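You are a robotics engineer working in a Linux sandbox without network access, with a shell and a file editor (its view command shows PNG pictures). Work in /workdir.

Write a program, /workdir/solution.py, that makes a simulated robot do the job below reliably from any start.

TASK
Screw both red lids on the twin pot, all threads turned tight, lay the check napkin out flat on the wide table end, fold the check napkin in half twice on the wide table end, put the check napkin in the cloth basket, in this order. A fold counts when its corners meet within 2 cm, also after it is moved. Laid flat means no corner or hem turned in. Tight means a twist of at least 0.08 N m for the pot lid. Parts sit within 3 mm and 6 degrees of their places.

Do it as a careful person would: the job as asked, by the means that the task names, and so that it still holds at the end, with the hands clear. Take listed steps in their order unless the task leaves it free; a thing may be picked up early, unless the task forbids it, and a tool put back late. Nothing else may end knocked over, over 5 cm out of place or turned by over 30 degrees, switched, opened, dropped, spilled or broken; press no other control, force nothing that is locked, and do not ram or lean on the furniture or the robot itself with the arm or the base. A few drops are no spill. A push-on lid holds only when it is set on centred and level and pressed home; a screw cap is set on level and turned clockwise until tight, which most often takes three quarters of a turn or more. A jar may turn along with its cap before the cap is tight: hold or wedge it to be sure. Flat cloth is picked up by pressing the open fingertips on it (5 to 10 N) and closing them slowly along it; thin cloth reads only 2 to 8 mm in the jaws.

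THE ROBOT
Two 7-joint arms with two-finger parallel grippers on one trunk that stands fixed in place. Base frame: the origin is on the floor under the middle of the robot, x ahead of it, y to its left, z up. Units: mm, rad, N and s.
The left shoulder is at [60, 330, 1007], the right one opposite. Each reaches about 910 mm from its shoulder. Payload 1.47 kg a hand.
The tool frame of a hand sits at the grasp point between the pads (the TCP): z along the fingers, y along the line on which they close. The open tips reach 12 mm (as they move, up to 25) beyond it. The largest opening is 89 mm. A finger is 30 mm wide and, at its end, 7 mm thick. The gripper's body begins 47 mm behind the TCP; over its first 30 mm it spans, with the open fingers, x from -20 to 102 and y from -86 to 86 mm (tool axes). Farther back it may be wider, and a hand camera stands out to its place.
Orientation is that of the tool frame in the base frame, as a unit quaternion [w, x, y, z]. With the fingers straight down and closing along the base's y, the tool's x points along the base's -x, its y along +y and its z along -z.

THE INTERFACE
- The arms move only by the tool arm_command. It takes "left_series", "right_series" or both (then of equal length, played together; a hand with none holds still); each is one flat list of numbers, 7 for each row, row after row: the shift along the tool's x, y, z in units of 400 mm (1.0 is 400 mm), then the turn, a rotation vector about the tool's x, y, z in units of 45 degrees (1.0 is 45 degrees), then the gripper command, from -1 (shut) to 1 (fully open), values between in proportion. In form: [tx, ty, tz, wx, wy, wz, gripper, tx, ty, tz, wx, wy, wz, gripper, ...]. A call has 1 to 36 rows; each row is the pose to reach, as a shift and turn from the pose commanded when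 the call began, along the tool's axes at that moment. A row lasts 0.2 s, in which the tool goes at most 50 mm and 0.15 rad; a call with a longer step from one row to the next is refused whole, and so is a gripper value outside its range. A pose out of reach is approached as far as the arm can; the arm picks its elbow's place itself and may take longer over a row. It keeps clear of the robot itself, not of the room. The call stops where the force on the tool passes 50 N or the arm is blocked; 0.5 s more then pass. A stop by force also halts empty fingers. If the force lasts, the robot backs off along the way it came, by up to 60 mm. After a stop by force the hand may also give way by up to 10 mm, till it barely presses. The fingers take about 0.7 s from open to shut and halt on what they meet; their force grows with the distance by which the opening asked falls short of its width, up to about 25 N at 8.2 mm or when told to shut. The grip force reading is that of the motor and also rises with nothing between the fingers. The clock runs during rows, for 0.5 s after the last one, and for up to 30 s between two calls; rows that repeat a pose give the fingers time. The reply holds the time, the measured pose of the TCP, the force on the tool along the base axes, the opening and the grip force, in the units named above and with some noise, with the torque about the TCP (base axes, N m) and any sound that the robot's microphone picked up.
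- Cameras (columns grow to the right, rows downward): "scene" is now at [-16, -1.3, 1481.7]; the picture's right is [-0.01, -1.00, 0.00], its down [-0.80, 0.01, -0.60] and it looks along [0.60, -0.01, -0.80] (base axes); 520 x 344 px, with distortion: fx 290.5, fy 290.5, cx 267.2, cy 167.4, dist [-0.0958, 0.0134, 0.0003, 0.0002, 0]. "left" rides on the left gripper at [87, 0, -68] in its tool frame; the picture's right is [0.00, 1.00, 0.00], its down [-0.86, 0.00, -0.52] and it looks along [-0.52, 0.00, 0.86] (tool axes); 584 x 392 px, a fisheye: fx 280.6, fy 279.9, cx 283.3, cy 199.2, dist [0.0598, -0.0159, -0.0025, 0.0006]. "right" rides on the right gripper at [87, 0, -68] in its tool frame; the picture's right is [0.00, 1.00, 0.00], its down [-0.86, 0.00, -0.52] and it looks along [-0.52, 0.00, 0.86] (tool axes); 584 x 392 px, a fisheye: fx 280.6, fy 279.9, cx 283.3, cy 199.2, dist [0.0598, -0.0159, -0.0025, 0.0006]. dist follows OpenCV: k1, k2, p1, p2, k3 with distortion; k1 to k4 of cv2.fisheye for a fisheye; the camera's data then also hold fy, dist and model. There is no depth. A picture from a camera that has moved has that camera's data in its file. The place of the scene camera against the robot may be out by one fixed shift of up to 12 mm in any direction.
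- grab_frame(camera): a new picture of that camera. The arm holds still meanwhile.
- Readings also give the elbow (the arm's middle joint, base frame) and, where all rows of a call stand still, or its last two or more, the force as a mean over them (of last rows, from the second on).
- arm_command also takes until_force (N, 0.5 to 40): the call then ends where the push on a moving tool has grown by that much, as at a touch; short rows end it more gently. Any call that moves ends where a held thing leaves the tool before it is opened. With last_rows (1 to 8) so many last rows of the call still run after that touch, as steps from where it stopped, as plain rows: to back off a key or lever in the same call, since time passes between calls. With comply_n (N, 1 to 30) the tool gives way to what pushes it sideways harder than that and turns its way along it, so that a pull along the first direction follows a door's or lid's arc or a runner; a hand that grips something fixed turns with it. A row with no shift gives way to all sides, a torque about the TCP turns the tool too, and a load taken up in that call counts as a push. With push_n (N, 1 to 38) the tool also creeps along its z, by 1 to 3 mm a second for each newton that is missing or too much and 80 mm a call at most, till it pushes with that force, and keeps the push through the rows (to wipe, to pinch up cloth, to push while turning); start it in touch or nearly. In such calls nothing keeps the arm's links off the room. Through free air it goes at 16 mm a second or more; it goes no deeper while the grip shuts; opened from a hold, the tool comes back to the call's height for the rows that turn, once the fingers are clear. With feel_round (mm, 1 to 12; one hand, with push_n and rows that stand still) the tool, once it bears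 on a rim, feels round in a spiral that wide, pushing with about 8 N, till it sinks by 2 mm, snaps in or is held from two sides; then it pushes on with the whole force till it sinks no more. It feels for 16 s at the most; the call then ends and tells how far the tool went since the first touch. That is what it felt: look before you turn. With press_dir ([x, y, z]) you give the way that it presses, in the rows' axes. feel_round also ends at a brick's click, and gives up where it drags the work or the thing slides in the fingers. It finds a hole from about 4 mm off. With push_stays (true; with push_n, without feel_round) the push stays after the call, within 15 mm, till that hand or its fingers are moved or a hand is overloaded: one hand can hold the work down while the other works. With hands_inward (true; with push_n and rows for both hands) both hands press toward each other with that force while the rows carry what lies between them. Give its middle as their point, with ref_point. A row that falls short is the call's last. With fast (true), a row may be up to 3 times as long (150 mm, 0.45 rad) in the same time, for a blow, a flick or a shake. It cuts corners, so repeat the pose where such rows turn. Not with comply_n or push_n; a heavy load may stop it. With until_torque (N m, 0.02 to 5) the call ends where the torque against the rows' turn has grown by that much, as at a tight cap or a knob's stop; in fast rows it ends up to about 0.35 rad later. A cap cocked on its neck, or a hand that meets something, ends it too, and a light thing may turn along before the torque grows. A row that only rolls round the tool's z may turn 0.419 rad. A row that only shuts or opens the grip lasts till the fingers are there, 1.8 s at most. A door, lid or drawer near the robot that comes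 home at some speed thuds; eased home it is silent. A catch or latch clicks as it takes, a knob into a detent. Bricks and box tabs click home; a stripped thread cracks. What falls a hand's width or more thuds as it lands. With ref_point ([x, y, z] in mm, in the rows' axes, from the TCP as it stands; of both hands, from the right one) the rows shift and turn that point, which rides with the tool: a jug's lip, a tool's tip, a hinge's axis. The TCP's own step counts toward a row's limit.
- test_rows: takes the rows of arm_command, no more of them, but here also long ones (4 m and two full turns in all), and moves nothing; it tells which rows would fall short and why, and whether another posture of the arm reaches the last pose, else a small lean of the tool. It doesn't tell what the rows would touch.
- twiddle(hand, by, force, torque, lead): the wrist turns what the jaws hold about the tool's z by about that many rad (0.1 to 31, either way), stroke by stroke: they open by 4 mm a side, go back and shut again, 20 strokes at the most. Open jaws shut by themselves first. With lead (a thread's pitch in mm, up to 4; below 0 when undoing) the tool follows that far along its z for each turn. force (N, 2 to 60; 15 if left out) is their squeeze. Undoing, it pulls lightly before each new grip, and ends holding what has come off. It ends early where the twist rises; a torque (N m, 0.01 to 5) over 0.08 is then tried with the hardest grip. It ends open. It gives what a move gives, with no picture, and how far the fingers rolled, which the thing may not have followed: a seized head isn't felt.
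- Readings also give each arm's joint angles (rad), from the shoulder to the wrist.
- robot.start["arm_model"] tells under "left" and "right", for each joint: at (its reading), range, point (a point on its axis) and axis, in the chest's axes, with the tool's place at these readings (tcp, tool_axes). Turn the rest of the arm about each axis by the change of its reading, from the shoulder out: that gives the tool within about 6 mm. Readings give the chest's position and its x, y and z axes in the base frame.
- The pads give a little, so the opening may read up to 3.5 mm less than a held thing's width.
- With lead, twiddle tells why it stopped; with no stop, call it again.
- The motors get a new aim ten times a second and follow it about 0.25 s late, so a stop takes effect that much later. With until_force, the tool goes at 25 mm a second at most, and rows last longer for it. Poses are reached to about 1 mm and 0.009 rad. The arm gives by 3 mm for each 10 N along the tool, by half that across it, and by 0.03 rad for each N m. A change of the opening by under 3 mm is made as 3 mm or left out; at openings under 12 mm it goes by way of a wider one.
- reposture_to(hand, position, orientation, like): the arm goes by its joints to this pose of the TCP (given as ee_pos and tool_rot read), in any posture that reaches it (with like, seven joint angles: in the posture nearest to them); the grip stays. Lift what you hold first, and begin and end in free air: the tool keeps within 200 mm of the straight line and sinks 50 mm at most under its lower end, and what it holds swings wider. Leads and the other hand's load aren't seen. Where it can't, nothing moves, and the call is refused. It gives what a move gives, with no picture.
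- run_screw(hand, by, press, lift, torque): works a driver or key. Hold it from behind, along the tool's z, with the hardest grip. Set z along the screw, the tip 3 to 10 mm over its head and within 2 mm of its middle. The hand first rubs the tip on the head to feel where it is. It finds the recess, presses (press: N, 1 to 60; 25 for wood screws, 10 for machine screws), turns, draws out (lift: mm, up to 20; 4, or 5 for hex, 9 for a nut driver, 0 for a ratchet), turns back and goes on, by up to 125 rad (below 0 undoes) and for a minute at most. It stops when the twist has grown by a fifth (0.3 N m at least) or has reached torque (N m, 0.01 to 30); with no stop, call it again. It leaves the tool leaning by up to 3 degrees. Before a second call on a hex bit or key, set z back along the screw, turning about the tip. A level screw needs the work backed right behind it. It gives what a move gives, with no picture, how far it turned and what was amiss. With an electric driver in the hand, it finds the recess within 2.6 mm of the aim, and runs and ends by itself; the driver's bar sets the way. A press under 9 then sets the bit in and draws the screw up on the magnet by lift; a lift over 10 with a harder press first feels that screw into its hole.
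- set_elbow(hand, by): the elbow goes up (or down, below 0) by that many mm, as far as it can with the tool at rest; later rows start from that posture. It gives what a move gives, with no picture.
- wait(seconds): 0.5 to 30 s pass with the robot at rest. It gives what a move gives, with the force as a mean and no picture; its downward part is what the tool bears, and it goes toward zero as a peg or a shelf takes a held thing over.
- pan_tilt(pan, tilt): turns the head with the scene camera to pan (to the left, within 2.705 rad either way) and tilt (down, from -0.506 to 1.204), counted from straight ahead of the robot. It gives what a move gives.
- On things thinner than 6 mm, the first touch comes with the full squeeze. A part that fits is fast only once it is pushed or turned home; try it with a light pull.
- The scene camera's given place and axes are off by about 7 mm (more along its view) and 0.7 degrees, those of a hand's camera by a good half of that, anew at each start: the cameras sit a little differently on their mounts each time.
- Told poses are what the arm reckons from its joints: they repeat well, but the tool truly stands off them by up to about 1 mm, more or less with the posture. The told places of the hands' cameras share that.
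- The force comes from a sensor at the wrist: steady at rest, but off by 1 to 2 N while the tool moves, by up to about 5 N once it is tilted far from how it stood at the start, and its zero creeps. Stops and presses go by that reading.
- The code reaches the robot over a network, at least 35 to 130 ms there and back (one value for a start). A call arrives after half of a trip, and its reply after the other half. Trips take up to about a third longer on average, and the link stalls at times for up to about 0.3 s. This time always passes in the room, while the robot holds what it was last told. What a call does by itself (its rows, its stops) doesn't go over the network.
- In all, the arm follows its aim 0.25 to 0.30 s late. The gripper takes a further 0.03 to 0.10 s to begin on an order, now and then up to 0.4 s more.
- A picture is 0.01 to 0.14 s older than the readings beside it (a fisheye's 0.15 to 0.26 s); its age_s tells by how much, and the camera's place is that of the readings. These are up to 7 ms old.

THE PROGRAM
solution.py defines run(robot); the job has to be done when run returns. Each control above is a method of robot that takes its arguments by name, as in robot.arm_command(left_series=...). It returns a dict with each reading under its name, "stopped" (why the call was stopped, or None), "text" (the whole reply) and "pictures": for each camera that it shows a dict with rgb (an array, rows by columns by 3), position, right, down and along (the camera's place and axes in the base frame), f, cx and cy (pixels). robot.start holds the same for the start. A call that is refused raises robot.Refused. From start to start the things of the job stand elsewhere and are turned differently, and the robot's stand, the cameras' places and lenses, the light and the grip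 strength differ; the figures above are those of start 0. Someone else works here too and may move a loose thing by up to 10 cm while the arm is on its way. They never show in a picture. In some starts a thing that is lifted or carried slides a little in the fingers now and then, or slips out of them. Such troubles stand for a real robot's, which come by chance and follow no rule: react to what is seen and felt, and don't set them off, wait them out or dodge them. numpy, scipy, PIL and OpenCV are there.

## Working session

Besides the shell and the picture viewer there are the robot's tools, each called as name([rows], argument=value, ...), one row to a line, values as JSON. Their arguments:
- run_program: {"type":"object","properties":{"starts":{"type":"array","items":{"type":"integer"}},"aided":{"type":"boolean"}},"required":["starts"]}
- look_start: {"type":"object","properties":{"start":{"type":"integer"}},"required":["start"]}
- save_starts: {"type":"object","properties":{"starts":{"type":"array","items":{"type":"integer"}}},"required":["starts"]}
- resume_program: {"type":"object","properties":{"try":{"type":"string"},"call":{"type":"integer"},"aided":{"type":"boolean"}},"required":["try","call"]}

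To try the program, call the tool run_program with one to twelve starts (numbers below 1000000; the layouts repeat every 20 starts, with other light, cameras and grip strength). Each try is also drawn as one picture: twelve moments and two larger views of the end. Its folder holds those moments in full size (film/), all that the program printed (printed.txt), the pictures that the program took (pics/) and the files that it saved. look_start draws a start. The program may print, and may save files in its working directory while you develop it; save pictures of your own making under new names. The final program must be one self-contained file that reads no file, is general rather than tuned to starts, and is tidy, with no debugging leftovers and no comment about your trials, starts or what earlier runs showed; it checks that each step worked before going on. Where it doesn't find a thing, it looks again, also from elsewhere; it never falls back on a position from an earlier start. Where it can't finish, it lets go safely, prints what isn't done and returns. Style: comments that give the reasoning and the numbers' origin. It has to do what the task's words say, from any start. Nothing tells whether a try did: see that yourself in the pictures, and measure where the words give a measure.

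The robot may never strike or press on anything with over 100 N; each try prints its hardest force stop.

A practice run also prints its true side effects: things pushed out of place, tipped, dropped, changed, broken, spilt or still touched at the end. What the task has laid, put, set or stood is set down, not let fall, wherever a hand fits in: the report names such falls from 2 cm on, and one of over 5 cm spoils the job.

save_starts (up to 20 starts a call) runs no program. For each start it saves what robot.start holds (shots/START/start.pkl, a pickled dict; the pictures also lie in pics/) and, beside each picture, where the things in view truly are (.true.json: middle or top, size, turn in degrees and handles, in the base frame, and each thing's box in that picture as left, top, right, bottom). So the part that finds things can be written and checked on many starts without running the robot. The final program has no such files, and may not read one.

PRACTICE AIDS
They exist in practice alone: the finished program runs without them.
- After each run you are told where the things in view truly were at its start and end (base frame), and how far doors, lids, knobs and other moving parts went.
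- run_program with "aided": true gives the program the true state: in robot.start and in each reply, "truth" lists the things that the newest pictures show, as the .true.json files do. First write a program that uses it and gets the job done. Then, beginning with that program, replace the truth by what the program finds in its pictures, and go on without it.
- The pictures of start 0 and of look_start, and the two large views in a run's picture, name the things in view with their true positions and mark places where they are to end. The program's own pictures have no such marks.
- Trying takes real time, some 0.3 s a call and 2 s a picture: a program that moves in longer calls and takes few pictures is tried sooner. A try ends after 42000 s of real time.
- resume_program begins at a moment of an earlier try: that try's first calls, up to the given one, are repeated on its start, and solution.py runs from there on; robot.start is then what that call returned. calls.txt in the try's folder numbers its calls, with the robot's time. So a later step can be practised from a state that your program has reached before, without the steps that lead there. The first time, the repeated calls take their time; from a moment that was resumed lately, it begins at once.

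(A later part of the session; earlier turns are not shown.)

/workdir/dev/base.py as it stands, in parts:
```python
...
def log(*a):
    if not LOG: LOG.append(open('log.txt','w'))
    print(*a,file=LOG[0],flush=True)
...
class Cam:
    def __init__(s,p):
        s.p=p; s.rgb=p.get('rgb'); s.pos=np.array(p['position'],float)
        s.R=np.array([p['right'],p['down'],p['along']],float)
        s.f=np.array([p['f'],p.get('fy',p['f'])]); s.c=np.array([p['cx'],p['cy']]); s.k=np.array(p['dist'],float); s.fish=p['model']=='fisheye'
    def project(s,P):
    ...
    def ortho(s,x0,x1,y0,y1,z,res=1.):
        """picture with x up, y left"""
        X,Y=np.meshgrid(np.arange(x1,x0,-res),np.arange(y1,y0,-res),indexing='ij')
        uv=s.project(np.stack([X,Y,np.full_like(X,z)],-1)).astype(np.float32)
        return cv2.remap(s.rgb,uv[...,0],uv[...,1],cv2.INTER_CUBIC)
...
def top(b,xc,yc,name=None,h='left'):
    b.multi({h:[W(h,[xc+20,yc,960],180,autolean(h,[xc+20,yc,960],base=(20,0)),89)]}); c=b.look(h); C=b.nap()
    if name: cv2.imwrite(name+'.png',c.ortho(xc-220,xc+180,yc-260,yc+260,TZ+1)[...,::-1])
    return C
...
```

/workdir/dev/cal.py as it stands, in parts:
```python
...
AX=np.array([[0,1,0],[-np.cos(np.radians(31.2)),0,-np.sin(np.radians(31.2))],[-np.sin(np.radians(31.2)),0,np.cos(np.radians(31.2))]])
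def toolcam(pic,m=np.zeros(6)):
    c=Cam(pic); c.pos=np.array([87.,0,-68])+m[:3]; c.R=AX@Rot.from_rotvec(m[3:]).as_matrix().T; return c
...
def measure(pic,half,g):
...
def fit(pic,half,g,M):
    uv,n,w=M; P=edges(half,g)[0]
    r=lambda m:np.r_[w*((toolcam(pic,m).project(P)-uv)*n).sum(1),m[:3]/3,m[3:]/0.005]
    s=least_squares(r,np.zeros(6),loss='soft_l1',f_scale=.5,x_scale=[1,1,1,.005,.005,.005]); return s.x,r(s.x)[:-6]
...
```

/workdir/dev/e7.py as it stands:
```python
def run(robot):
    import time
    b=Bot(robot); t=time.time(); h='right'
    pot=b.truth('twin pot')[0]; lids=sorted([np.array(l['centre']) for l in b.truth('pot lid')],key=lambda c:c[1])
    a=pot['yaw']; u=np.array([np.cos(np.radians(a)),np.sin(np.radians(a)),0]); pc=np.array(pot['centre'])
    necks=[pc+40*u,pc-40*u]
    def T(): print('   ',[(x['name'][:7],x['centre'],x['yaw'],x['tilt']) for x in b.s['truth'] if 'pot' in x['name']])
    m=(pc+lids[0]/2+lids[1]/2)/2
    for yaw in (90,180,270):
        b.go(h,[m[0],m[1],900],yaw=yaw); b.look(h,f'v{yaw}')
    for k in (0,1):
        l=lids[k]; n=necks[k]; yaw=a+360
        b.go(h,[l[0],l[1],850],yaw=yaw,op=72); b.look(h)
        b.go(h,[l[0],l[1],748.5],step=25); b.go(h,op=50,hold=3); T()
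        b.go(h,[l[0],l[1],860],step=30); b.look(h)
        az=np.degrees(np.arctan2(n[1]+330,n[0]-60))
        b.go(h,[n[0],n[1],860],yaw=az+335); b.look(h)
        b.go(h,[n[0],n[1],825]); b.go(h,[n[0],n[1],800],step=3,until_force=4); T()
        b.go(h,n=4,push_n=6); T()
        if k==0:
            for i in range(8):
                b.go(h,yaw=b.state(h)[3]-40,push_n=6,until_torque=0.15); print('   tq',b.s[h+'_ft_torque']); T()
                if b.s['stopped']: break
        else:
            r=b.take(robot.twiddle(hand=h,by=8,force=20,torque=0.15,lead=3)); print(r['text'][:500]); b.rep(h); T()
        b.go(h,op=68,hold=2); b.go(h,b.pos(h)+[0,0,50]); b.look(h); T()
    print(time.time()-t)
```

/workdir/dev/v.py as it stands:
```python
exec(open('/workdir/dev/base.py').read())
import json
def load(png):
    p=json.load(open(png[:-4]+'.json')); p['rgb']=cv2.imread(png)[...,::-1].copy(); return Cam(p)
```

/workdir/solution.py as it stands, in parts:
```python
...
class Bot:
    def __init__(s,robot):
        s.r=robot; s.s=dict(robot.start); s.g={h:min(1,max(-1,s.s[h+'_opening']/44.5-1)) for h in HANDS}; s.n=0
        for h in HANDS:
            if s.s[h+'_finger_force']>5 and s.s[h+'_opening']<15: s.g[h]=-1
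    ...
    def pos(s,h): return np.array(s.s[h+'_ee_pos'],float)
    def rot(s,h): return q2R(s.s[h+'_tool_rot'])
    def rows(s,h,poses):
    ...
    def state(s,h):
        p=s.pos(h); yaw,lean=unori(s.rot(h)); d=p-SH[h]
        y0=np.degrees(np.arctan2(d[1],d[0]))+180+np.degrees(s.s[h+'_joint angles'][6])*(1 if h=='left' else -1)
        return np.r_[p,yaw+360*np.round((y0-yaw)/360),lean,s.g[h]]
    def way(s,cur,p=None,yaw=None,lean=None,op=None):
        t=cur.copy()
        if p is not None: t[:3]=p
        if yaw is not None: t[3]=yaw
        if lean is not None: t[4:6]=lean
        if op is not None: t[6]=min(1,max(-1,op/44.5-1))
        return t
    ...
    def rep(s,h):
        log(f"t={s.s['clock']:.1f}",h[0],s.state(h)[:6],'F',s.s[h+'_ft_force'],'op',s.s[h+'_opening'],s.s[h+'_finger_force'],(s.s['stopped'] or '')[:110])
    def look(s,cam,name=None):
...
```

View /workdir/pics/a.png

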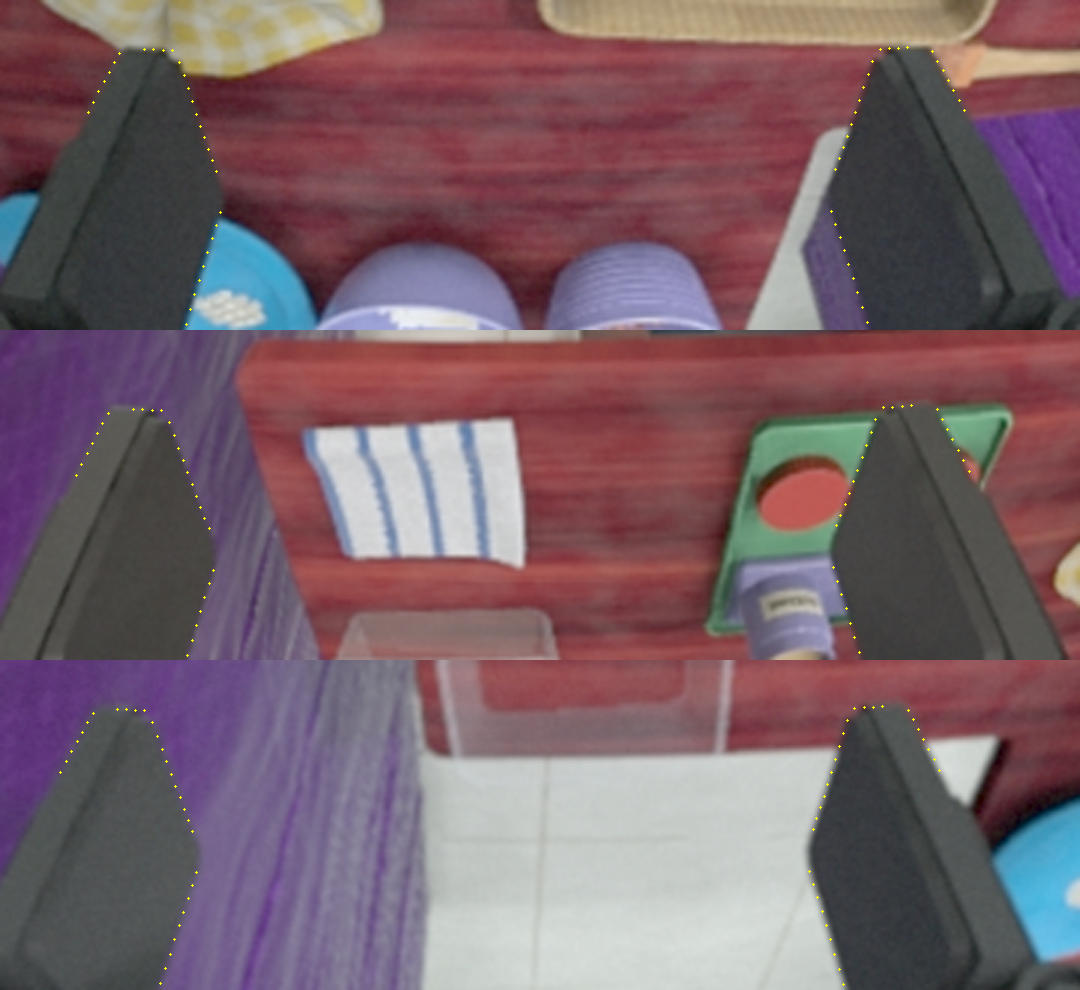

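```bash
cd /workdir
python3 - <<'EOF'
exec(open('/workdir/dev/cal.py').read().split("if __name__")[0])
for f in ['002_right','005_right','007_right','010_right','015_right','017_right']:
    c=load(f'runs/008_start1/pics/{f}.png'); R=c.R.T@AX; print(f,c.pos-R@[87,0,-68],end='; ')
print()
import glob
for f in sorted(glob.glob('runs/011_start1/pics/*left.png'))[1:]:
    c=load(f); R=c.R.T@AX; print(f[-12:],c.pos-R@[87,0,-68],end='; ')
print()
np.set_printoptions(precision=2)
out={}
for i in range(20):
    s=pickle.load(open(f'shots/{i}/start.pkl','rb'))
    T={}
    for cn in ['scene','left','right']:
        for t in json.load(open(f'shots/{i}/pics/000_{cn}.true.json'))['things']: T[t['name']+('' if 'centre' in t else '_top')]=t
    for cn in ('scene','left','right'):
        c=Cam(s['pictures'][cn])
        def samp(p,r,z):
            uv=c.project(np.array([[p[0],p[1],z]]))[0]
            if not(30<uv[0]<c.rgb.shape[1]-30 and 10<uv[1]<(250 if cn!='scene' else 330)): return None
            return c.ortho(p[0]-r,p[0]+r,p[1]-r,p[1]+r,z,2).reshape(-1,3).astype(float)+4
        pot=np.array(T['twin pot']['centre']); a=np.radians(T['twin pot']['yaw']+90); u=np.array([np.cos(a),np.sin(a),0])
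        tb=np.array(T['wide table end_top']['top'])
        for n,p,r,z in (('basket',np.array(T['cloth basket']['centre'])-[30,0,0],40,724),('table',tb+[-130,20,0],30,720),('tray',pot-62*u,8,724),('lid',T['pot lid']['centre'],10,738),('nap',T['check napkin']['centre'],35,750)):
            P=samp(p,r,z)
            if P is None: continue
            L=np.c_[np.log(P[:,0]/P[:,1]),np.log(P[:,2]/P[:,1]),P.max(1)]
            if n=='nap':
                o=np.argsort(L[:,1]); k=len(o)//8
                out.setdefault(('yellow',cn),[]).append(np.median(L[o[:k]],0)); out.setdefault(('white',cn),[]).append(np.median(L[o[-k:]],0))
            else: out.setdefault((n,cn),[]).append(np.median(L,0))
for k in sorted(out):
    a=np.array(out[k]); print(k,len(a),'R/G',np.percentile(a[:,0],[0,15,50,85,100]),'B/G',np.percentile(a[:,1],[0,15,50,85,100]),'V',np.percentile(a[:,2],[0,50,100]).round())
EOF
```

```text
002_right [ 680.2 -418.4  899.2]; 005_right [ 679.5 -418.9  900. ]; 007_right [ 680.2 -419.3  899.1]; 010_right [ 628.  -463.6  849.5]; 015_right [ 627.2 -464.2  859.3]; 017_right [ 733.9 -459.   859.6]; 
015_left.png [647.7 -44.9 749.3]; 018_left.png [649.7 -45.2 747.5]; 020_left.png [650.  -46.5 747.9]; 022_left.png [649.9 -46.1 747.8]; 024_left.png [649.6 -46.  747.1]; Traceback (most recent call last):
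  File "<stdin>", line 24, in <module>
KeyError: 'cloth basket'
```

```bash
cd /workdir; cat > dev/col.py <<'EOF'
exec(open('/workdir/dev/v.py').read())
np.set_printoptions(precision=2)
out={}
for i in range(20):
    s=pickle.load(open(f'shots/{i}/start.pkl','rb'))
    T={}
    for cn in ['scene','left','right']:
        for t in json.load(open(f'shots/{i}/pics/000_{cn}.true.json'))['things']: T[t['name']+('' if 'centre' in t else '_top')]=t
    for cn in ('scene','left','right'):
        c=Cam(s['pictures'][cn])
        def samp(p,r,z):
            uv=c.project(np.array([[p[0],p[1],z]]))[0]
            if not(30<uv[0]<c.rgb.shape[1]-30 and 10<uv[1]<(250 if cn!='scene' else 330)): return None
            return c.ortho(p[0]-r,p[0]+r,p[1]-r,p[1]+r,z,2).reshape(-1,3).astype(float)+4
        pot=np.array(T['twin pot']['centre']); a=np.radians(T['twin pot']['yaw']+90); u=np.array([np.cos(a),np.sin(a),0])
        tb=np.array(T['wide table end_top']['top'])
        for n,p,r,z in (('basket',np.array(T['cloth basket_top']['top'])-[30,0,0],40,724),('table',tb+[-130,20,0],30,720),('tray',pot-62*u,8,724),('lid',T['pot lid']['centre'],10,738),('nap',T['check napkin']['centre'],35,750)):
            P=samp(p,r,z)
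            if P is None: continue
            L=np.c_[np.log(P[:,0]/P[:,1]),np.log(P[:,2]/P[:,1]),P.max(1)]
            if n=='nap':
                o=np.argsort(L[:,1]); k=len(o)//8
                out.setdefault(('yellow',cn!='scene'),[]).append(np.median(L[o[:k]],0)); out.setdefault(('white',cn!='scene'),[]).append(np.median(L[o[-k:]],0))
            else: out.setdefault((n,cn!='scene'),[]).append(np.median(L,0))
for k in sorted(out):
    a=np.array(out[k]); print(k,len(a),'R/G',np.percentile(a[:,0],[0,15,50,85,100]),'B/G',np.percentile(a[:,1],[0,15,50,85,100]),'V',np.percentile(a[:,2],[0,50,100]).round())
EOF
python3 dev/col.py
```

```text
('basket', False) 20 R/G [0.13 0.16 0.19 0.23 0.26] B/G [-0.48 -0.43 -0.39 -0.37 -0.32] V [134. 170. 194.]
('basket', True) 29 R/G [0.12 0.14 0.17 0.21 0.25] B/G [-0.52 -0.44 -0.39 -0.3  -0.28] V [153. 177. 202.]
('lid', False) 20 R/G [-0.47  1.18  1.26  1.31  1.35] B/G [-0.33 -0.21 -0.16 -0.13 -0.11] V [105. 165. 195.]
('lid', True) 24 R/G [0.87 1.06 1.18 1.37 1.41] B/G [-0.22 -0.17 -0.12 -0.07  0.  ] V [138. 174. 235.]
('table', False) 20 R/G [0.96 1.   1.03 1.08 1.11] B/G [0.03 0.06 0.1  0.11 0.14] V [ 69.  90. 114.]
('table', True) 31 R/G [0.96 0.98 1.02 1.07 1.08] B/G [0.   0.06 0.09 0.12 0.14] V [ 76. 100. 136.]
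('tray', False) 20 R/G [-0.72 -0.69 -0.65 -0.42 -0.02] B/G [-0.43 -0.4  -0.36 -0.32  0.05] V [105. 130. 158.]
('tray', True) 32 R/G [-0.75 -0.7  -0.68 -0.62 -0.6 ] B/G [-0.46 -0.4  -0.36 -0.32 -0.27] V [ 99. 148. 198.]
('white', False) 20 R/G [0.   0.02 0.05 0.09 0.12] B/G [-0.29 -0.26 -0.23 -0.2  -0.17] V [127. 154. 187.]
('white', True) 28 R/G [-0.03  0.    0.03  0.07  0.11] B/G [-0.31 -0.22 -0.19 -0.16 -0.06] V [ 35. 168. 202.]
('yellow', False) 20 R/G [0.08 0.12 0.14 0.19 0.21] B/G [-0.88 -0.78 -0.73 -0.68 -0.56] V [ 86. 132. 173.]
('yellow', True) 28 R/G [0.09 0.12 0.15 0.19 0.2 ] B/G [-1.04 -0.96 -0.92 -0.83 -0.74] V [104. 148. 214.]
```

```bash
cd /workdir; python3 - <<'EOF'
exec(open('/workdir/dev/cal.py').read().split("if __name__")[0])
g=np.array([-1,1.55,1.15,1.83])
def calib(f,half=44.4):
    p=load(f).p; return fit(p,half,g,measure(p,half,g))[0]
for f in ['000','002','005','007']: print(np.round(calib(f'runs/008_start1/pics/{f}_right.png')*[1,1,1,57,57,57],2).tolist())
m=calib('runs/008_start1/pics/005_right.png')
def cor(f,tcp_):
    c=load(f); R=c.R.T@AX; t=toolcam(c.p,m); c.pos=np.array(tcp_)+R@t.pos; c.R=t.R@R.T; return c
ims=[]
for f,t in (('002',[680.5,-419.6,899.9]),('005',[680.1,-419.3,900.4]),('007',[680.1,-419.9,899.7]),('015',[627.6,-464.6,859.7])):
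    c=cor(f'runs/008_start1/pics/{f}_right.png',t); col=[]
    for p,z,r in (([733,-459],794,25),([733,-379],794,25),([628,-465] if f!='015' else [627.6,-464.6],738 if f!='015' else 848.5,29)):
        a=c.ortho(p[0]-40,p[0]+40,p[1]-40,p[1]+40,z,0.25)
        for th in np.arange(0,6.28,.2): cv2.circle(a,(int(160+4*r*np.cos(th)),int(160+4*r*np.sin(th))),1,(255,255,0),-1)
        col.append(a)
    ims.append(np.vstack(col))
cv2.imwrite('pics/a.png',np.hstack(ims)[...,::-1])
EOF
```

```text
[0.03, 0.04, 5.63, -0.1, 0.01, 0.23]
[0.09, 0.23, 5.6, -0.12, 0.05, 0.35]
[2.42, -1.34, 3.82, -0.26, 0.02, 0.25]
[-0.03, -0.09, 5.58, -0.17, 0.06, 0.18]
```

View /workdir/pics/a.png

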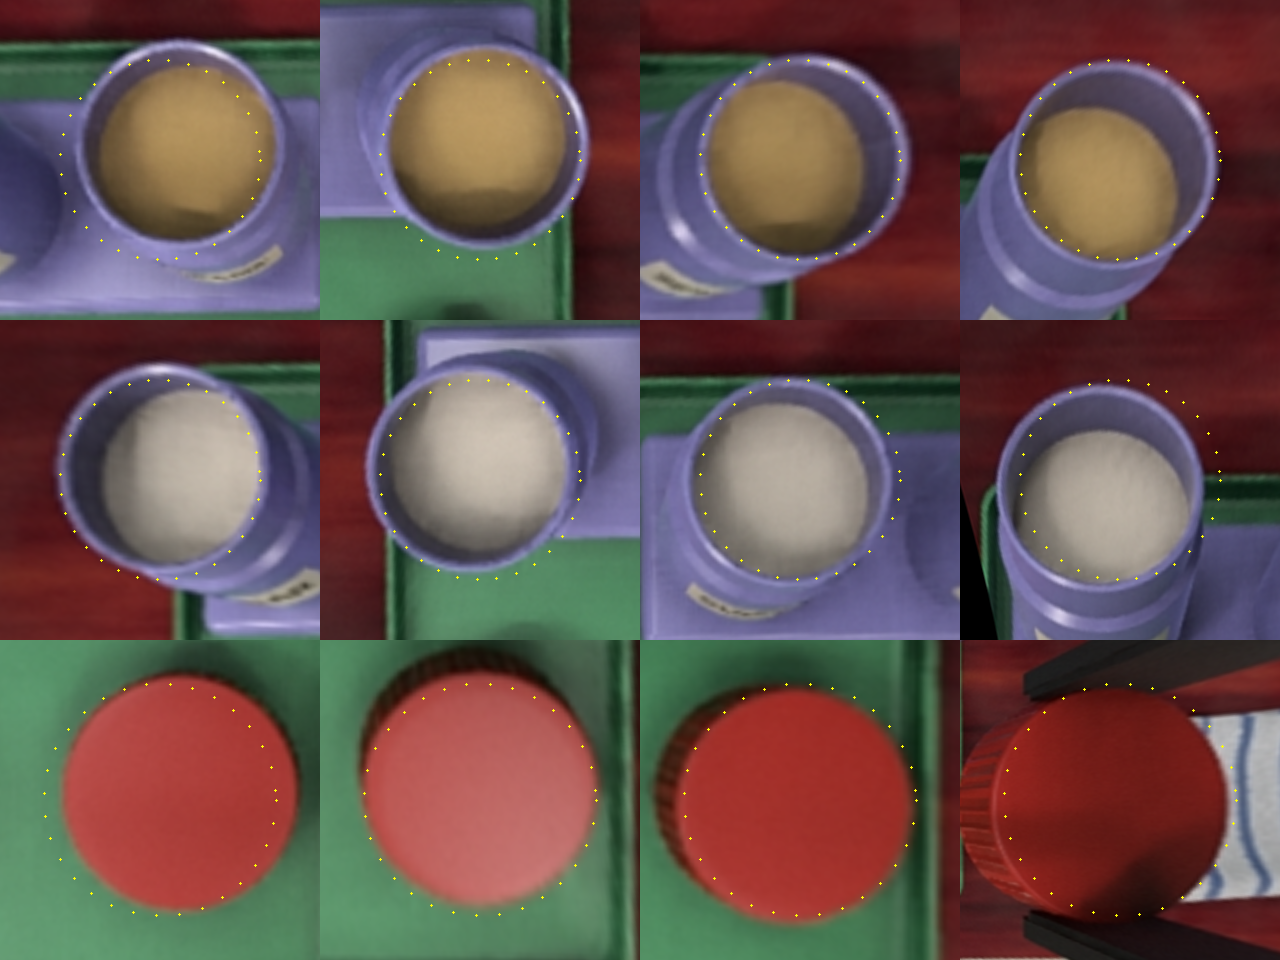

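```bash
mkdir -p /workdir/src; cd /workdir; cat > src/10_head.py <<'EOF'
"""Screw the lids on the twin pot, then spread, fold and put away the check napkin.

Lengths are mm, angles degrees unless named otherwise; places are in the base frame.
"""
from dataclasses import dataclass, replace

import cv2
import numpy as np
from scipy import ndimage
from scipy.optimize import least_squares
from scipy.spatial.transform import Rotation

# Sizes of the furniture and the things, as measured. Their places are always looked for.
TABLE_Z = 720.0                    # height of the table top
TABLE_DEPTH = 360.0                # of the wide table end, front to back
TRAY_FLOOR = 4.0                   # above the table top
LID_RADIUS, LID_HEIGHT = 29.0, 14.0
RIM_RADIUS = 24.4                  # middle of the thin rim of a pot's neck
RIM_Z = TABLE_Z + TRAY_FLOOR + 70.0
NECK_SPACING = 80.0
BASKET_SIZE, BASKET_HEIGHT, BASKET_FLOOR = np.array([260.0, 200.0]), 35.0, 4.0
LONG, SHORT = 400.0, 260.0         # the napkin's hems
DIAGONAL = float(np.hypot(LONG, SHORT))

# The robot.
SIDE = {"left": 1, "right": -1}    # sign of y on that hand's side
OTHER = {"left": "right", "right": "left"}
OPEN = 89.0
TIP = 25.0                         # the fingertips lie this far past the TCP up to 60 mm of opening
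FINGER_WIDTH, FINGER_THICKNESS = 30.0, 7.0


class Setback(Exception):
    """A step did not work; the caller looks again and retries."""


def unit(vector):
    vector = np.asarray(vector, float)
    return vector / np.linalg.norm(vector)


def heading(angle):
    """Level unit vector(s) at that angle from the base's x."""
    angle = np.radians(angle)
    return np.stack([np.cos(angle), np.sin(angle)], -1)


def bearing(vector):
    return float(np.degrees(np.arctan2(vector[1], vector[0])))


def across(vector):
    """The level vector a quarter turn to the left."""
    return np.array([-vector[1], vector[0]])


def distance(a, b):
    return float(np.linalg.norm(np.subtract(a, b)))


def above(place, height):
    """The point that high over the table top."""
    return np.array([place[0], place[1], TABLE_Z + height])

EOF
cat > src/20_camera.py <<'EOF'

# ---------------------------------------------------------------- cameras

# A hand camera's nominal mount in the tool frame: its place, and its right, down and along.
MOUNT_PLACE = np.array([87.0, 0.0, -68.0])
MOUNT_PITCH = 31.2
MOUNT_AXES = Rotation.from_euler("y", -MOUNT_PITCH, degrees=True).apply([[0, 1, 0], [-1, 0, 0], [0, 0, 1]])


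class View:
    """A picture with its lens and the camera's place."""

    def __init__(self, picture, place=None, axes=None):
        self.rgb = picture["rgb"]
        self.place = np.array(picture["position"] if place is None else place, float)
        self.axes = np.array([picture[k] for k in ("right", "down", "along")] if axes is None else axes, float)
        self.focal = np.array([picture["f"], picture.get("fy", picture["f"])])
        self.centre = np.array([picture["cx"], picture["cy"]])
        self.dist = np.array(picture["dist"], float)
        self.fisheye = picture["model"] == "fisheye"
        # Pixels that show the room. The fisheye goes dark 310 px from its centre.
        rows, columns = np.indices(self.rgb.shape[:2])
        self.clear = (np.hypot(columns - self.centre[0], rows - self.centre[1]) < 310).astype(np.uint8)

    def project(self, points):
        x, y, z = np.moveaxis((np.asarray(points, float) - self.place) @ self.axes.T, -1, 0)
        k = self.dist
        if self.fisheye:
            radius = np.hypot(x, y) + 1e-9
            angle = np.arctan2(radius, z)
            scale = angle * np.polyval([k[3], k[2], k[1], k[0], 1], angle ** 2) / radius
            u, v = x * scale, y * scale
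        else:
            x, y = x / np.maximum(z, 1e-3), y / np.maximum(z, 1e-3)
            r2 = x * x + y * y
            scale = np.polyval([k[4], k[1], k[0], 1], r2)
            u = x * scale + 2 * k[2] * x * y + k[3] * (r2 + 2 * x * x)
            v = y * scale + 2 * k[3] * x * y + k[2] * (r2 + 2 * y * y)
        return np.stack([u, v], -1) * self.focal + self.centre

    def sample(self, points):
        """Colours at a 2-D array of points, and whether each of them is in sight."""
        pixels = np.clip(self.project(points), -1e4, 1e4).astype(np.float32)
        rgb = cv2.remap(self.rgb.astype(np.float32), pixels, None, cv2.INTER_LINEAR)
        return rgb, cv2.remap(self.clear, pixels, None, cv2.INTER_NEAREST) > 0

    def onto(self, points, z):
        """Where the sight lines through these points meet the level z."""
        rays = np.asarray(points, float) - self.place
        return (self.place + rays * (z - self.place[2]) / rays[..., 2:])[..., :2]


class Plan:
    """A view redrawn from straight above, true to scale for things on the level z."""

    def __init__(self, view, centre, half, z, cell=1.0):
        self.view, self.z, self.cell = view, z, cell
        half = np.broadcast_to(half, 2)
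        self.origin = np.asarray(centre[:2], float) - half
        self.xy = self.origin + cell * np.moveaxis(np.indices((2 * half / cell).astype(int) + 1), 0, -1)
        self.rgb, self.seen = view.sample(np.dstack([self.xy, np.full(self.xy.shape[:2], z)]))
        # Log ratios to green depend little on light and shade, and a camera's cast shifts them
        # by under 0.08. (redness, blueness): table (1.0, 0.1), tray (-0.7, -0.4), basket
        # (0.2, -0.4), napkin from white (0, -0.1) to yellow (0.15, -0.9). The 4 tames dark noise.
        logs = np.log(cv2.GaussianBlur(self.rgb, (0, 0), 0.8) + 4)
        self.redness, self.blueness = logs[..., 0] - logs[..., 1], logs[..., 2] - logs[..., 1]

    def index(self, places):
        return (np.asarray(places, float) - self.origin) / self.cell

    def at(self, layer, places):
        """A layer's values at these places; zero off the plan."""
        return ndimage.map_coordinates(layer.astype(np.float32), np.moveaxis(self.index(places), -1, 0), order=1)

    def inside(self, polygon):
        """Mask of the convex hull of these places."""
        mask = np.zeros(self.seen.shape, np.uint8)
        hull = cv2.convexHull(np.round(self.index(polygon)[:, ::-1]).astype(np.int32))
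        return cv2.fillConvexPoly(mask, hull, 1) > 0

    def disc(self, diameter):
        size = 2 * int(diameter / self.cell / 2) + 1
        return cv2.getStructuringElement(cv2.MORPH_ELLIPSE, (size, size))

    def opened(self, mask, diameter):
        return cv2.morphologyEx(mask.astype(np.uint8), cv2.MORPH_OPEN, self.disc(diameter)) > 0

    def closed(self, mask, diameter):
        return cv2.morphologyEx(mask.astype(np.uint8), cv2.MORPH_CLOSE, self.disc(diameter)) > 0

    def grown(self, mask, by):
        return cv2.dilate(mask.astype(np.uint8), self.disc(2 * by)) > 0

    def area(self, mask):
        return float(mask.sum()) * self.cell ** 2


def best_patch(mask, weight=None):
    """The connected part of a mask that holds the most weight (or area)."""
    labels, count = ndimage.label(mask)
    if not count:
        return mask
    return labels == 1 + np.argmax(ndimage.sum(mask if weight is None else weight, labels, range(1, count + 1)))


def mounted_view(picture, error):
    """A hand camera's view in the tool frame; error is its mount's shift (mm) and turn (rad)."""
    return View(picture, MOUNT_PLACE + error[:3], Rotation.from_rotvec(error[3:]).apply(MOUNT_AXES))


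def finger_outline(opening):
    """Points on the open fingers' silhouette, the edges' directions and a point inside (tool frame).

    The four edges of a finger: its end, the end and the rear side of its pad, and its back."""
    face = opening / 2 + 1.3       # the pad's rounded border lies this far behind its face
    edges = [((15, face + 2, 11), (15, face + 5, 11), 4),
             ((12, face + 0.25, 12), (-10, face + 0.25, 12), 10),
             ((-15, face - 0.15, 8), (-15, face - 0.15, -14), 10),
             ((15, face + 7.5, 10), (15, face + 7.5, -1), 7)]
    rows = [np.array([point, unit(np.subtract(end, start)), (0, face + 2, 0)]) * [1, side, 1]
            for side in (1, -1) for start, end, count in edges for point in np.linspace(start, end, count)]
    return np.moveaxis(np.array(rows), 1, 0)


def find_finger_edges(picture, opening, error, search):
    """Where the fingers' outline shows in a picture: pixels, outward normals and which are good."""
    view = mounted_view(picture, error)
    points, directions, inner = finger_outline(opening)
    pixels = view.project(points)
    normals = (view.project(points + directions) - pixels)[:, ::-1] * [1, -1]
    normals /= np.linalg.norm(normals, axis=1, keepdims=True)
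    normals *= np.sign(((pixels - view.project(inner)) * normals).sum(1))[:, None]
    # The fingers are dark and grey; everything behind them is brighter or more colourful.
    rgb = view.rgb.astype(np.float32)
    vivid = ndimage.gaussian_filter(np.sqrt(2 * rgb.max(2) - rgb.min(2)), 0.7)

    def read(where):
        return ndimage.map_coordinates(vivid, [where[..., 1], where[..., 0]], order=1, mode="nearest")

    shifts = np.moveaxis(np.indices((2 * search + 1,) * 2) - search, 0, -1).reshape(-1, 1, 2)
    for finger in (points[:, 1] > 0, points[:, 1] < 0):
        tried, out = pixels[finger] + shifts, normals[finger]
        score = np.clip(read(tried + 1.5 * out) - read(tried - 1.5 * out), -1, 2)
        score -= 0.15 * np.clip(read(tried - 3 * out) - 8, 0, 9)
        pixels[finger] = tried[score.sum(1).argmax()]
    offsets = np.arange(-3, 3.01, 0.1)
    lines = pixels[:, None] + offsets[:, None] * normals[:, None]
    rise = read(lines + 0.8 * normals[:, None]) ** 2 - read(lines - 0.8 * normals[:, None]) ** 2
    best = rise.argmax(1)
    good = (rise.max(1) > 12) & (best > 0) & (best < len(offsets) - 1)
    return lines[np.arange(len(best)), best], normals, good


def mount_error(shots):
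    """How a hand camera really sits, from its own open fingers in (picture, opening) shots.

    Mounts are off by some 4 mm and 0.4 degrees (the weak priors), too much for a lid on its neck."""
    error = np.zeros(6)
    for search in (24, 0):
        found = [find_finger_edges(picture, opening, error, search) for picture, opening in shots]

        def misfit(guess):
            view = mounted_view(shots[0][0], guess)
            gaps = [(good * ((view.project(finger_outline(opening)[0]) - pixels) * normals).sum(1))
                    for (_, opening), (pixels, normals, good) in zip(shots, found)]
            return np.concatenate(gaps + [guess[:3] / 4, guess[3:] / 0.005])

        error = least_squares(misfit, error, loss="cauchy", f_scale=0.5 + search / 8,
                              x_scale=[1, 1, 1, 0.005, 0.005, 0.005]).x
    return error

EOF
cat > src/40_lidvision.py <<'EOF'

# ---------------------------------------------------------------- seeing the pot and the lids

def lid_red(rgb):
    """High on a lid's top; lower on the dark red table, the lid's ribbed side and all else."""
    return rgb[..., 0] - 0.7 * rgb[..., 1]


def ring_layers(plan, layer, radius, sectors=24):
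    """For every cell as a centre, the layer's values at that radius in each direction."""
    layer = cv2.GaussianBlur(layer.astype(np.float32), (0, 0), 0.8 / plan.cell)
    return np.array([cv2.warpAffine(layer, np.float32([[1, 0, -step[1]], [0, 1, -step[0]]]), layer.shape[::-1])
                     for step in heading(np.arange(sectors) * 360 / sectors) * radius / plan.cell])


def peaks(plan, score, least, apart):
    """Places of the score's maxima that reach least, best first."""
    score, found = score.copy(), []
    while score.max() >= least:
        found.append(plan.xy[np.unravel_index(score.argmax(), score.shape)])
        score[np.linalg.norm(plan.xy - found[-1], axis=-1) < apart] = -np.inf
    return found


def fit_circle(view, centre, z, radius, response):
    """Centre and radius of a level circle near the given one.

    response turns the colours along each spoke (0.2 mm apart) into a peak on the circle."""
    spokes = heading(np.arange(0, 360, 4))
    centre = np.array(centre[:2], float)
    for window in (3.0, 1.6):
        radii = radius + np.arange(-25, 26) * 0.2
        places = centre + radii[:, None] * spokes[:, None]
        rgb, seen = view.sample(np.dstack([places, np.full(places.shape[:2], z)]))
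        strength = np.where(np.abs(radii - radius) <= window, response(rgb), -np.inf)
        good = seen.all(1) & (strength.max(1) > 0.25 * np.median(strength.max(1)))
        if good.mean() < 0.4:
            raise Setback("a round outline is hidden")
        hits = places[np.arange(len(spokes)), strength.argmax(1)][good]
        fit = least_squares(lambda c: np.linalg.norm(hits - c[:2], axis=1) - c[2], [*centre, radius],
                            loss="cauchy", f_scale=0.25).x
        centre, radius = fit[:2], fit[2]
    return centre, radius


def find_lids(view, centre, half, z):
    """Middles of the lids whose tops lie about on the level z."""
    plan = Plan(view, centre, half, z)
    red = lid_red(plan.rgb)
    # A lid is an evenly red disc whose colour falls off in nearly every direction.
    inner = ring_layers(plan, red, LID_RADIUS - 4)
    outer = ring_layers(plan, np.where(plan.seen, red, 0), LID_RADIUS + 4)
    score = np.percentile(inner - outer, 20, axis=0)
    score[(np.percentile(inner, 15, axis=0) < 50) | (plan.redness < 0.35)] = 0
    lids = []
    for guess in peaks(plan, score, 14, 1.8 * LID_RADIUS):
        middle, radius = fit_circle(view, guess, z, LID_RADIUS,
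                                    lambda rgb: -ndimage.gaussian_filter1d(lid_red(rgb), 3, axis=1, order=1))
        # A top off the level z looks too large or small; scaling it back finds its true level.
        level = view.place[2] + (z - view.place[2]) * (LID_RADIUS - 0.2) / radius
        lids.append(np.array([*middle, level]))
    return lids


def find_necks(view, centre, half):
    """Middles of the pots' open necks."""
    plan = Plan(view, centre, half, RIM_Z)
    # The rim is a thin lavender ring, lighter than the wall on either side, round a filling.
    blue = plan.rgb[..., 2]
    lavender = (plan.blueness > 0.15) & (np.abs(plan.redness) < 0.3)
    ridge = blue - cv2.GaussianBlur(blue, (0, 0), 2.5)
    score = np.clip(ring_layers(plan, ridge, RIM_RADIUS, 36), -10, 10).mean(0)
    score[(ring_layers(plan, lavender, RIM_RADIUS - 0.5).mean(0) < 0.6) | (plan.redness > 0.55)
          | (ring_layers(plan, lavender, 8, 8).mean(0) > 0.6)] = 0
    return [fit_circle(view, guess, RIM_Z, RIM_RADIUS,
                       lambda rgb: -ndimage.gaussian_filter1d(rgb[..., 2], 4, axis=1, order=2))[0]
            for guess in peaks(plan, score, 3, 2 * RIM_RADIUS)]

EOF
cat > dev/t.py <<'EOF'
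import glob,json,pickle,time
for _f in sorted(glob.glob('/workdir/src/*.py')): exec(compile(open(_f).read(),_f,'exec'))
np.set_printoptions(suppress=True, linewidth=200, precision=2)
def pic(png):
    p=json.load(open(png[:-4]+'.json')); p['rgb']=cv2.imread(png)[...,::-1].copy(); return p
def hv(p,err,tcp=None):
    v=View(p); R=v.axes.T@MOUNT_AXES; t=mounted_view(p,err)
    tcp=v.place-R@MOUNT_PLACE if tcp is None else np.array(tcp)
    return View(p,tcp+R@t.place,t.axes@R.T)
def show(plan,mask=None,pts=(),scale=1):
    im=np.clip(plan.rgb,0,255).astype(np.uint8).copy(); im[~plan.seen]//=3
    if mask is not None:
        cs,_=cv2.findContours(mask.astype(np.uint8),cv2.RETR_LIST,cv2.CHAIN_APPROX_NONE); cv2.drawContours(im,cs,-1,(0,255,255),1)
    for p in pts: cv2.circle(im,tuple(np.round(plan.index(p[:2])[::-1]).astype(int)),2,(0,0,255),-1)
    im=im[::-1,::-1,::-1]
    return cv2.resize(im,None,fx=scale,fy=scale,interpolation=cv2.INTER_AREA)
EOF
python3 - <<'EOF'
exec(open('/workdir/dev/t.py').read())
print(MOUNT_AXES)
P={f:pic(f'runs/008_start1/pics/{f}_right.png') for f in ['000','002','005','007','010','015']}
for f in ['000','002','005','007']:
    t=time.time(); print(mount_error([(P[f],88.8)])*[1,1,1,57,57,57],time.time()-t)
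e=mount_error([(P[f],88.8) for f in ['002','005','007']]); print(e*[1,1,1,57,57,57])
for f,t in (('002',[680.5,-419.6,899.9]),('005',[680.1,-419.3,900.4]),('007',[680.1,-419.9,899.7]),('010',[628.2,-463.7,850])):
    v=hv(P[f],e,t); t=time.time()
    print(f,'lids',np.array(find_lids(v,[680,-420],130,738)).tolist().__repr__() and np.array(find_lids(v,[680,-420],130,738)).ravel(),'necks',np.array(find_necks(v,[680,-420],130)).ravel(),round(time.time()-t,2))
v=hv(P['015'],e,[627.6,-464.6,859.7]); print(find_lids(v,[628,-465],50,849))
P={f:pic(f'runs/002_start0/pics/{f}_right.png') for f in ['000','008','010']}
e=mount_error([(P[f],88.8) for f in P]); print(e*[1,1,1,57,57,57])
for f,t in (('008',[549.8,-279.5,920.3]),('010',[520.1,-279.6,850.3])):
    v=hv(P[f],e,t); print(f,'lids',np.array(find_lids(v,[550,-280],130,738)).ravel(),'necks',np.array(find_necks(v,[550,-280],130)).ravel())
print('true 504,-222 491,-311; necks',np.array([602,-281])+40*heading(-98),np.array([602,-281])-40*heading(-98))
EOF
```

```text
[[ 0.    1.    0.  ]
 [-0.86  0.   -0.52]
 [-0.52  0.    0.86]]
[ 0.02  0.04  5.46 -0.08 -0.04  0.19] 1.0823438167572021
[-0.01  0.44  5.47 -0.06 -0.02  0.39] 1.0019831657409668
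[ 2.11 -2.02  3.2  -0.33 -0.01  0.07] 1.204561471939087
[-0.04 -0.32  5.43 -0.24 -0.01  0.11] 0.8850696086883545
[ 0.01  0.1   5.47 -0.14 -0.03  0.27]
002 lids [ 629.22 -467.56  741.08  627.92 -376.24  741.92] necks [ 735.08 -461.62  734.15 -378.3 ] 0.28
005 lids [ 628.4  -374.9   740.21  629.32 -465.53  740.21] necks [ 734.4  -460.48  733.43 -377.65] 0.26
007 lids [ 627.2  -374.25  740.29  627.67 -465.17  741.05] necks [ 733.49 -460.79  732.88 -377.63] 0.26
010 lids [ 627.68 -464.5   740.01  627.03 -373.97  739.2 ] necks [ 734.01 -460.05  733.18 -377.03] 0.24
[array([ 627.48, -461.18,  848.24])]
[ 4.86  0.78 -2.69 -0.08 -0.5   0.11]
008 lids [ 492.64 -312.85  740.28  505.6  -223.33  740.1 ] necks [ 597.55 -324.15  609.47 -241.73]
010 lids [ 504.29 -222.    740.09  491.38 -311.66  740.96] necks [ 610.82 -239.94  599.17 -323.3   543.82 -305.61  553.4  -256.32]
true 504,-222 491,-311; necks [ 596.43 -320.61] [ 607.57 -241.39]
```

```bash
cd /workdir
cat > src/30_body.py <<'EOF'

# ---------------------------------------------------------------- the arms

FINGERS_DOWN = Rotation.from_euler("y", 180, degrees=True)
ROW_SHIFT, ROW_TURN, ROW_ROLL, CALL_ROWS = 45.0, 7.8, 22.0, 36    # a little under the interface's limits
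WRIST_BEHIND, WRIST_ASIDE = 247.0, 76.0    # the wrist's centre from the TCP, by the arm model
WRIST_REACH = 625.0                        # the straight arm has 649; the rest keeps the elbow bent


@dataclass(frozen=True)
class Pose:
    """Where a hand's fingertips are, and how it is turned and opened.

    At yaw 180 the jaws close along y and the camera is on the far side; the last joint allows
    about 175 degrees either way of the arm's bearing plus 180, so yaw isn't wrapped. lean is a
    level vector: how many degrees the fingers point that way off straight down."""
    tip: np.ndarray
    yaw: float = 180.0
    lean: tuple = (0.0, 0.0)
    opening: float = 0.0

    @property
    def rotation(self):
        swing = Rotation.from_rotvec([self.lean[1], -self.lean[0], 0], degrees=True)
        return swing * Rotation.from_euler("z", self.yaw, degrees=True) * FINGERS_DOWN

    @property
    def tcp(self):
        return self.tip - self.rotation.apply([0, 0, TIP])

    def shifted(self, by):
        return replace(self, tip=self.tip + by)

    def toward(self, goal, share):
        def mix(a, b):
            return np.add(a, share * np.subtract(b, a))
        return Pose(mix(self.tip, goal.tip), float(mix(self.yaw, goal.yaw)), mix(self.lean, goal.lean),
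                    float(mix(self.opening, goal.opening)))


def shoulder(hand):
    return np.array([60.0, 330.0 * SIDE[hand], 1007.0])


def arm_bearing(hand, place):
    return bearing(np.subtract(place[:2], shoulder(hand)[:2]))


def within_reach(hand, pose):
    along = pose.rotation.apply([0, 0, 1])
    offset = pose.tcp - WRIST_BEHIND * along - shoulder(hand)
    aside = np.linalg.norm(np.cross(offset, along)) - WRIST_ASIDE
    return np.hypot(offset @ along, aside) <= WRIST_REACH


def leaning(hand, pose, direction=None):
    """The pose, leant along direction (else away from the shoulder) just enough to be reached."""
    direction = heading(arm_bearing(hand, pose.tip)) if direction is None else np.asarray(direction)
    for extra in range(0, 66, 2):
        leant = replace(pose, lean=np.add(pose.lean, extra * direction))
        if within_reach(hand, leant):
            return leant
    raise Setback("out of the arm's reach")


def jaw_yaw(closing, near):
    """Of the yaws at which the jaws close along that level vector, the one next to near."""
    yaw = bearing(closing) - 90
    return yaw + 180 * round((near - yaw) / 180)


class Body:
    """The robot in terms of fingertip poses, with its latest readings."""

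    def __init__(self, robot):
        self.robot = robot
        self.readings = dict(robot.start)
        self.asked = {hand: min(self.opening(hand), OPEN) for hand in SIDE}
        self.mount = {hand: np.zeros(6) for hand in SIDE}

    def opening(self, hand):
        return self.readings[hand + "_opening"]

    def force(self, hand):
        return np.array(self.readings[hand + "_ft_force"])

    def twist(self, hand):
        """Torque that resists a clockwise turn about the vertical, N m."""
        return self.readings[hand + "_ft_torque"][2]

    def pose(self, hand):
        w, *xyz = self.readings[hand + "_tool_rot"]
        rotation = Rotation.from_quat([*xyz, w])
        along = rotation.apply([0, 0, 1])
        level = max(np.hypot(*along[:2]), 1e-9)
        lean = along[:2] / level * np.degrees(np.arctan2(level, -along[2]))
        tip = np.array(self.readings[hand + "_ee_pos"]) + TIP * along
        yaw = np.degrees((Pose(tip, 0.0, lean).rotation.inv() * rotation).as_rotvec() @ [0, 0, -1])
        # The last joint tells which full turn the yaw is in.
        rough = arm_bearing(hand, tip) + 180 + SIDE[hand] * np.degrees(self.readings[hand + "_joint angles"][6])
        return Pose(tip, yaw + 360 * round((rough - yaw) / 360), lean, self.asked[hand])

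    def move(self, paths, step=ROW_SHIFT, rows=1, rest=0, **options):
        """Take each hand through its list of poses, in step with the other.

        A leg has at least rows rows of at most step mm; rest rows then stand still. Returns whether
        a stop asked for in options came; any other stop is a Setback."""
        last = {hand: self.pose(hand) for hand in paths}
        series = {hand: [] for hand in paths}
        for leg in zip(*paths.values()):
            goals = dict(zip(paths, leg))
            count = max(rows, *(self.rows_needed(last[hand], goals[hand], step) for hand in paths))
            for hand in paths:
                series[hand] += [last[hand].toward(goals[hand], (i + 1) / count) for i in range(count)]
            last = goals
        for hand in paths:
            series[hand] += [last[hand]] * rest
        for first in range(0, len(next(iter(series.values()))), CALL_ROWS):
            parts = {hand: poses[first:first + CALL_ROWS] for hand, poses in series.items()}
            stopped = self.send(parts, options)
            if stopped and "as was asked" in stopped:
                return True
            if stopped:
                raise Setback(stopped)
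        return False

    @staticmethod
    def rows_needed(start, goal, step):
        shift, tilt = distance(start.tip, goal.tip), distance(start.lean, goal.lean)
        only_rolls = shift == 0 and tilt == 0
        turn = (abs(goal.yaw - start.yaw) + tilt) / (ROW_ROLL if only_rolls else ROW_TURN)
        return int(np.ceil(max(shift / step, turn)))

    def send(self, series, options):
        """One call of arm_command, its rows counted from where the tools stand."""
        arguments = {}
        for hand, poses in series.items():
            start = self.pose(hand)
            back = start.rotation.inv()
            rows = [[*back.apply(pose.tcp - start.tcp) / 400, *(back * pose.rotation).as_rotvec() / (np.pi / 4),
                     np.clip(2 * pose.opening / OPEN - 1, -1, 1)] for pose in poses]
            arguments[hand + "_series"] = np.round(rows, 6).ravel().tolist()
        try:
            reply = self.robot.arm_command(**arguments, **options)
        except self.robot.Refused as refusal:
            raise Setback(str(refusal)) from refusal
        self.readings.update(reply)
        self.asked.update({hand: poses[-1].opening for hand, poses in series.items()})
        return reply["stopped"]

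    def go(self, hand, *poses, **how):
        return self.move({hand: poses}, **how)

    def grip(self, hands, opening, **how):
        """Change the opening where the hands stand."""
        self.move({hand: [replace(self.pose(hand), opening=opening)] for hand in hands}, **how)

    def park(self, *hands):
        """Straight up from the table, then to the side, out of the other hand's and the head's way."""
        paths = {}
        for hand in hands:
            pose = self.pose(hand)
            raised = leaning(hand, replace(pose, tip=above(pose.tip, max(pose.tip[2] - TABLE_Z, 130))))
            paths[hand] = [raised, Pose(above((330, 440 * SIDE[hand]), 240), opening=OPEN)]
        self.move(paths)

    def picture(self, camera):
        return self.robot.grab_frame(camera=camera)["pictures"][camera]

    def look(self, hand, picture=None):
        """The hand camera's view, placed by the calibrated mount, with the fingers masked out."""
        picture = picture or self.picture(hand)
        local = mounted_view(picture, self.mount[hand])
        tool = View(picture).axes.T @ MOUNT_AXES
        view = View(picture, self.readings[hand + "_ee_pos"] + tool @ local.place, local.axes @ tool.T)
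        half = self.opening(hand) / 2
        end = TIP + 1 - 12 * (2 * half / OPEN) ** 3    # the tips draw back by 13 mm as they open
        for side in (1, -1):
            corners = [(x, side * (half + y), z) for x in (-18, 18)
                       for y, z in ((-1, end), (11, end), (17, end - 16), (-1, -45), (50, -45))]
            cv2.fillConvexPoly(view.clear, cv2.convexHull(local.project(corners).astype(np.int32)), 0)
        return view

    def viewpoint(self, hand, target, height, yaw=180.0, lean=0.0):
        """A pose whose camera is that high over the target and has it in the picture's clear part.

        The fingers hide what lies over 11 degrees below the optical axis, so the target goes 12 above."""
        for extra in range(0, 60, 4):
            pose = Pose(np.zeros(3), yaw, lean * -heading(yaw) + extra * heading(arm_bearing(hand, target)), OPEN)
            sight = pose.rotation.apply(Rotation.from_euler("y", 12 - MOUNT_PITCH, degrees=True).apply([0, 0, 1]))
            camera = target + sight * height / sight[2]
            pose = pose.shifted(camera - pose.tcp - pose.rotation.apply(MOUNT_PLACE))
            if within_reach(hand, pose):
                return pose
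        raise Setback("no viewpoint within reach")

    def look_at(self, hand, target, height, yaw=180.0, lean=0.0):
        # Two rows of rest: the arm lags 0.3 s and the picture another 0.25 s.
        self.go(hand, self.viewpoint(hand, target, height, yaw, lean), rest=2)
        return self.look(hand)

EOF
cat > dev/hook.py <<'EOF'

# ======== DEV HOOK (not part of the final program)
import pickle, time as _time
np.set_printoptions(suppress=True, linewidth=220, precision=1)
_LOG=[]; _N=[0]; _T0=_time.time()
def log(*a):
    if not _LOG: _LOG.append(open('log.txt','w'))
    _print(*a,file=_LOG[0],flush=True)
_print=print
def print(*a): _print(*a); log('PRINT',*a)
def truth(b,name): return [t for t in b.readings.get('truth') or [] if t['name']==name]
def tline(b):
    if not b.readings.get('truth'): return ''
    if getattr(b,'stage','lids')=='lids':
        return ' | '+' '.join(f"{t['name'][-3:]}{[int(v) for v in t['centre']]}{t['yaw']:.0f}/{t['tilt']}" for t in b.readings['truth'] if 'pot' in t['name'])
    t=truth(b,'check napkin')
    return f" | {np.array(t[0]['own_corners']).astype(int).tolist()} top{t[0]['top_z']:.0f} o{t[0]['lies_open']}".replace(', ',',') if t else ''
_send=Body.send
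def send(b,series,options):
    r=_send(b,series,options); _N[0]+=1; s=f"#{_N[0]} t={b.readings['clock']:.1f} "
    for h in series:
        p=b.pose(h); g=series[h][-1]
        s+=f"{h[0].upper()}{np.round(p.tip-[0,0,720]).astype(int).tolist()} y{p.yaw:.0f} l{np.round(p.lean).astype(int).tolist()} e{distance(p.tip,g.tip):.1f} op{b.opening(h)} F{b.force(h).tolist()} tz{b.twist(h)} ".replace(', ',',')
    snd=[l for l in b.readings['text'].split('\n') if 'sound' in l or 'heard' in l or 'short' in l]
    log(s,options or '',(r or '')[:100],snd or '',tline(b)); return r
Body.send=send
_pic=Body.picture
def picture(b,camera):
    r=b.robot.grab_frame(camera=camera); _N[0]+=1
    if 'truth' in r: b.readings['truth']=r['truth']
    p=r['pictures'][camera]
    pickle.dump({'pic':p,'readings':{k:v for k,v in b.readings.items() if k not in('pictures','arm_model')},'mount':b.mount,'camera':camera},open(f'v{_N[0]:03d}_{camera}.pkl','wb'))
    log(f'#{_N[0]} pic',camera); return p
Body.picture=picture
_init=Body.__init__
def init(b,robot):
    _init(b,robot)
    for h in SIDE:
        if b.readings[h+'_finger_force']>8: b.asked[h]=0 if b.opening(h)<20 else 45
Body.__init__=init
EOF
cat > dev/build.sh <<'EOF'
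#!/bin/bash
cd /workdir; cat src/*.py "$@" > solution.py; python3 -m py_compile solution.py && rm -rf __pycache__
EOF
chmod +x dev/build.sh
cat > dev/s1.py <<'EOF'
def run(robot):
    b=Body(robot); b.park('left','right')
    robot.pan_tilt(pan=0,tilt=0.92); _N[0]+=1; b.picture('scene')
    pot=truth(b,'twin pot')[0]; m=np.array(pot['centre'])-[*(52*heading(pot['yaw']+90)),0]
    bk=truth(b,'cloth basket')[0]; bk=np.array(bk.get('centre',bk.get('top'))); tb=truth(b,'wide table end')[0]['top']
    for yaw,yl in ((90,90),(180,180),(270,270)):
        b.move({'right':[Pose(above(m,150),yaw,opening=OPEN)],'left':[b.viewpoint('left',above(bk,35),260,yl,15)]},rest=2)
        b.picture('right'); b.picture('left')
    b.park('left'); b.look_at('right',above((tb[0]-30,tb[1]+10),0),400,180,20)
EOF
dev/build.sh dev/hook.py dev/s1.py
```

```text
(no output)
```

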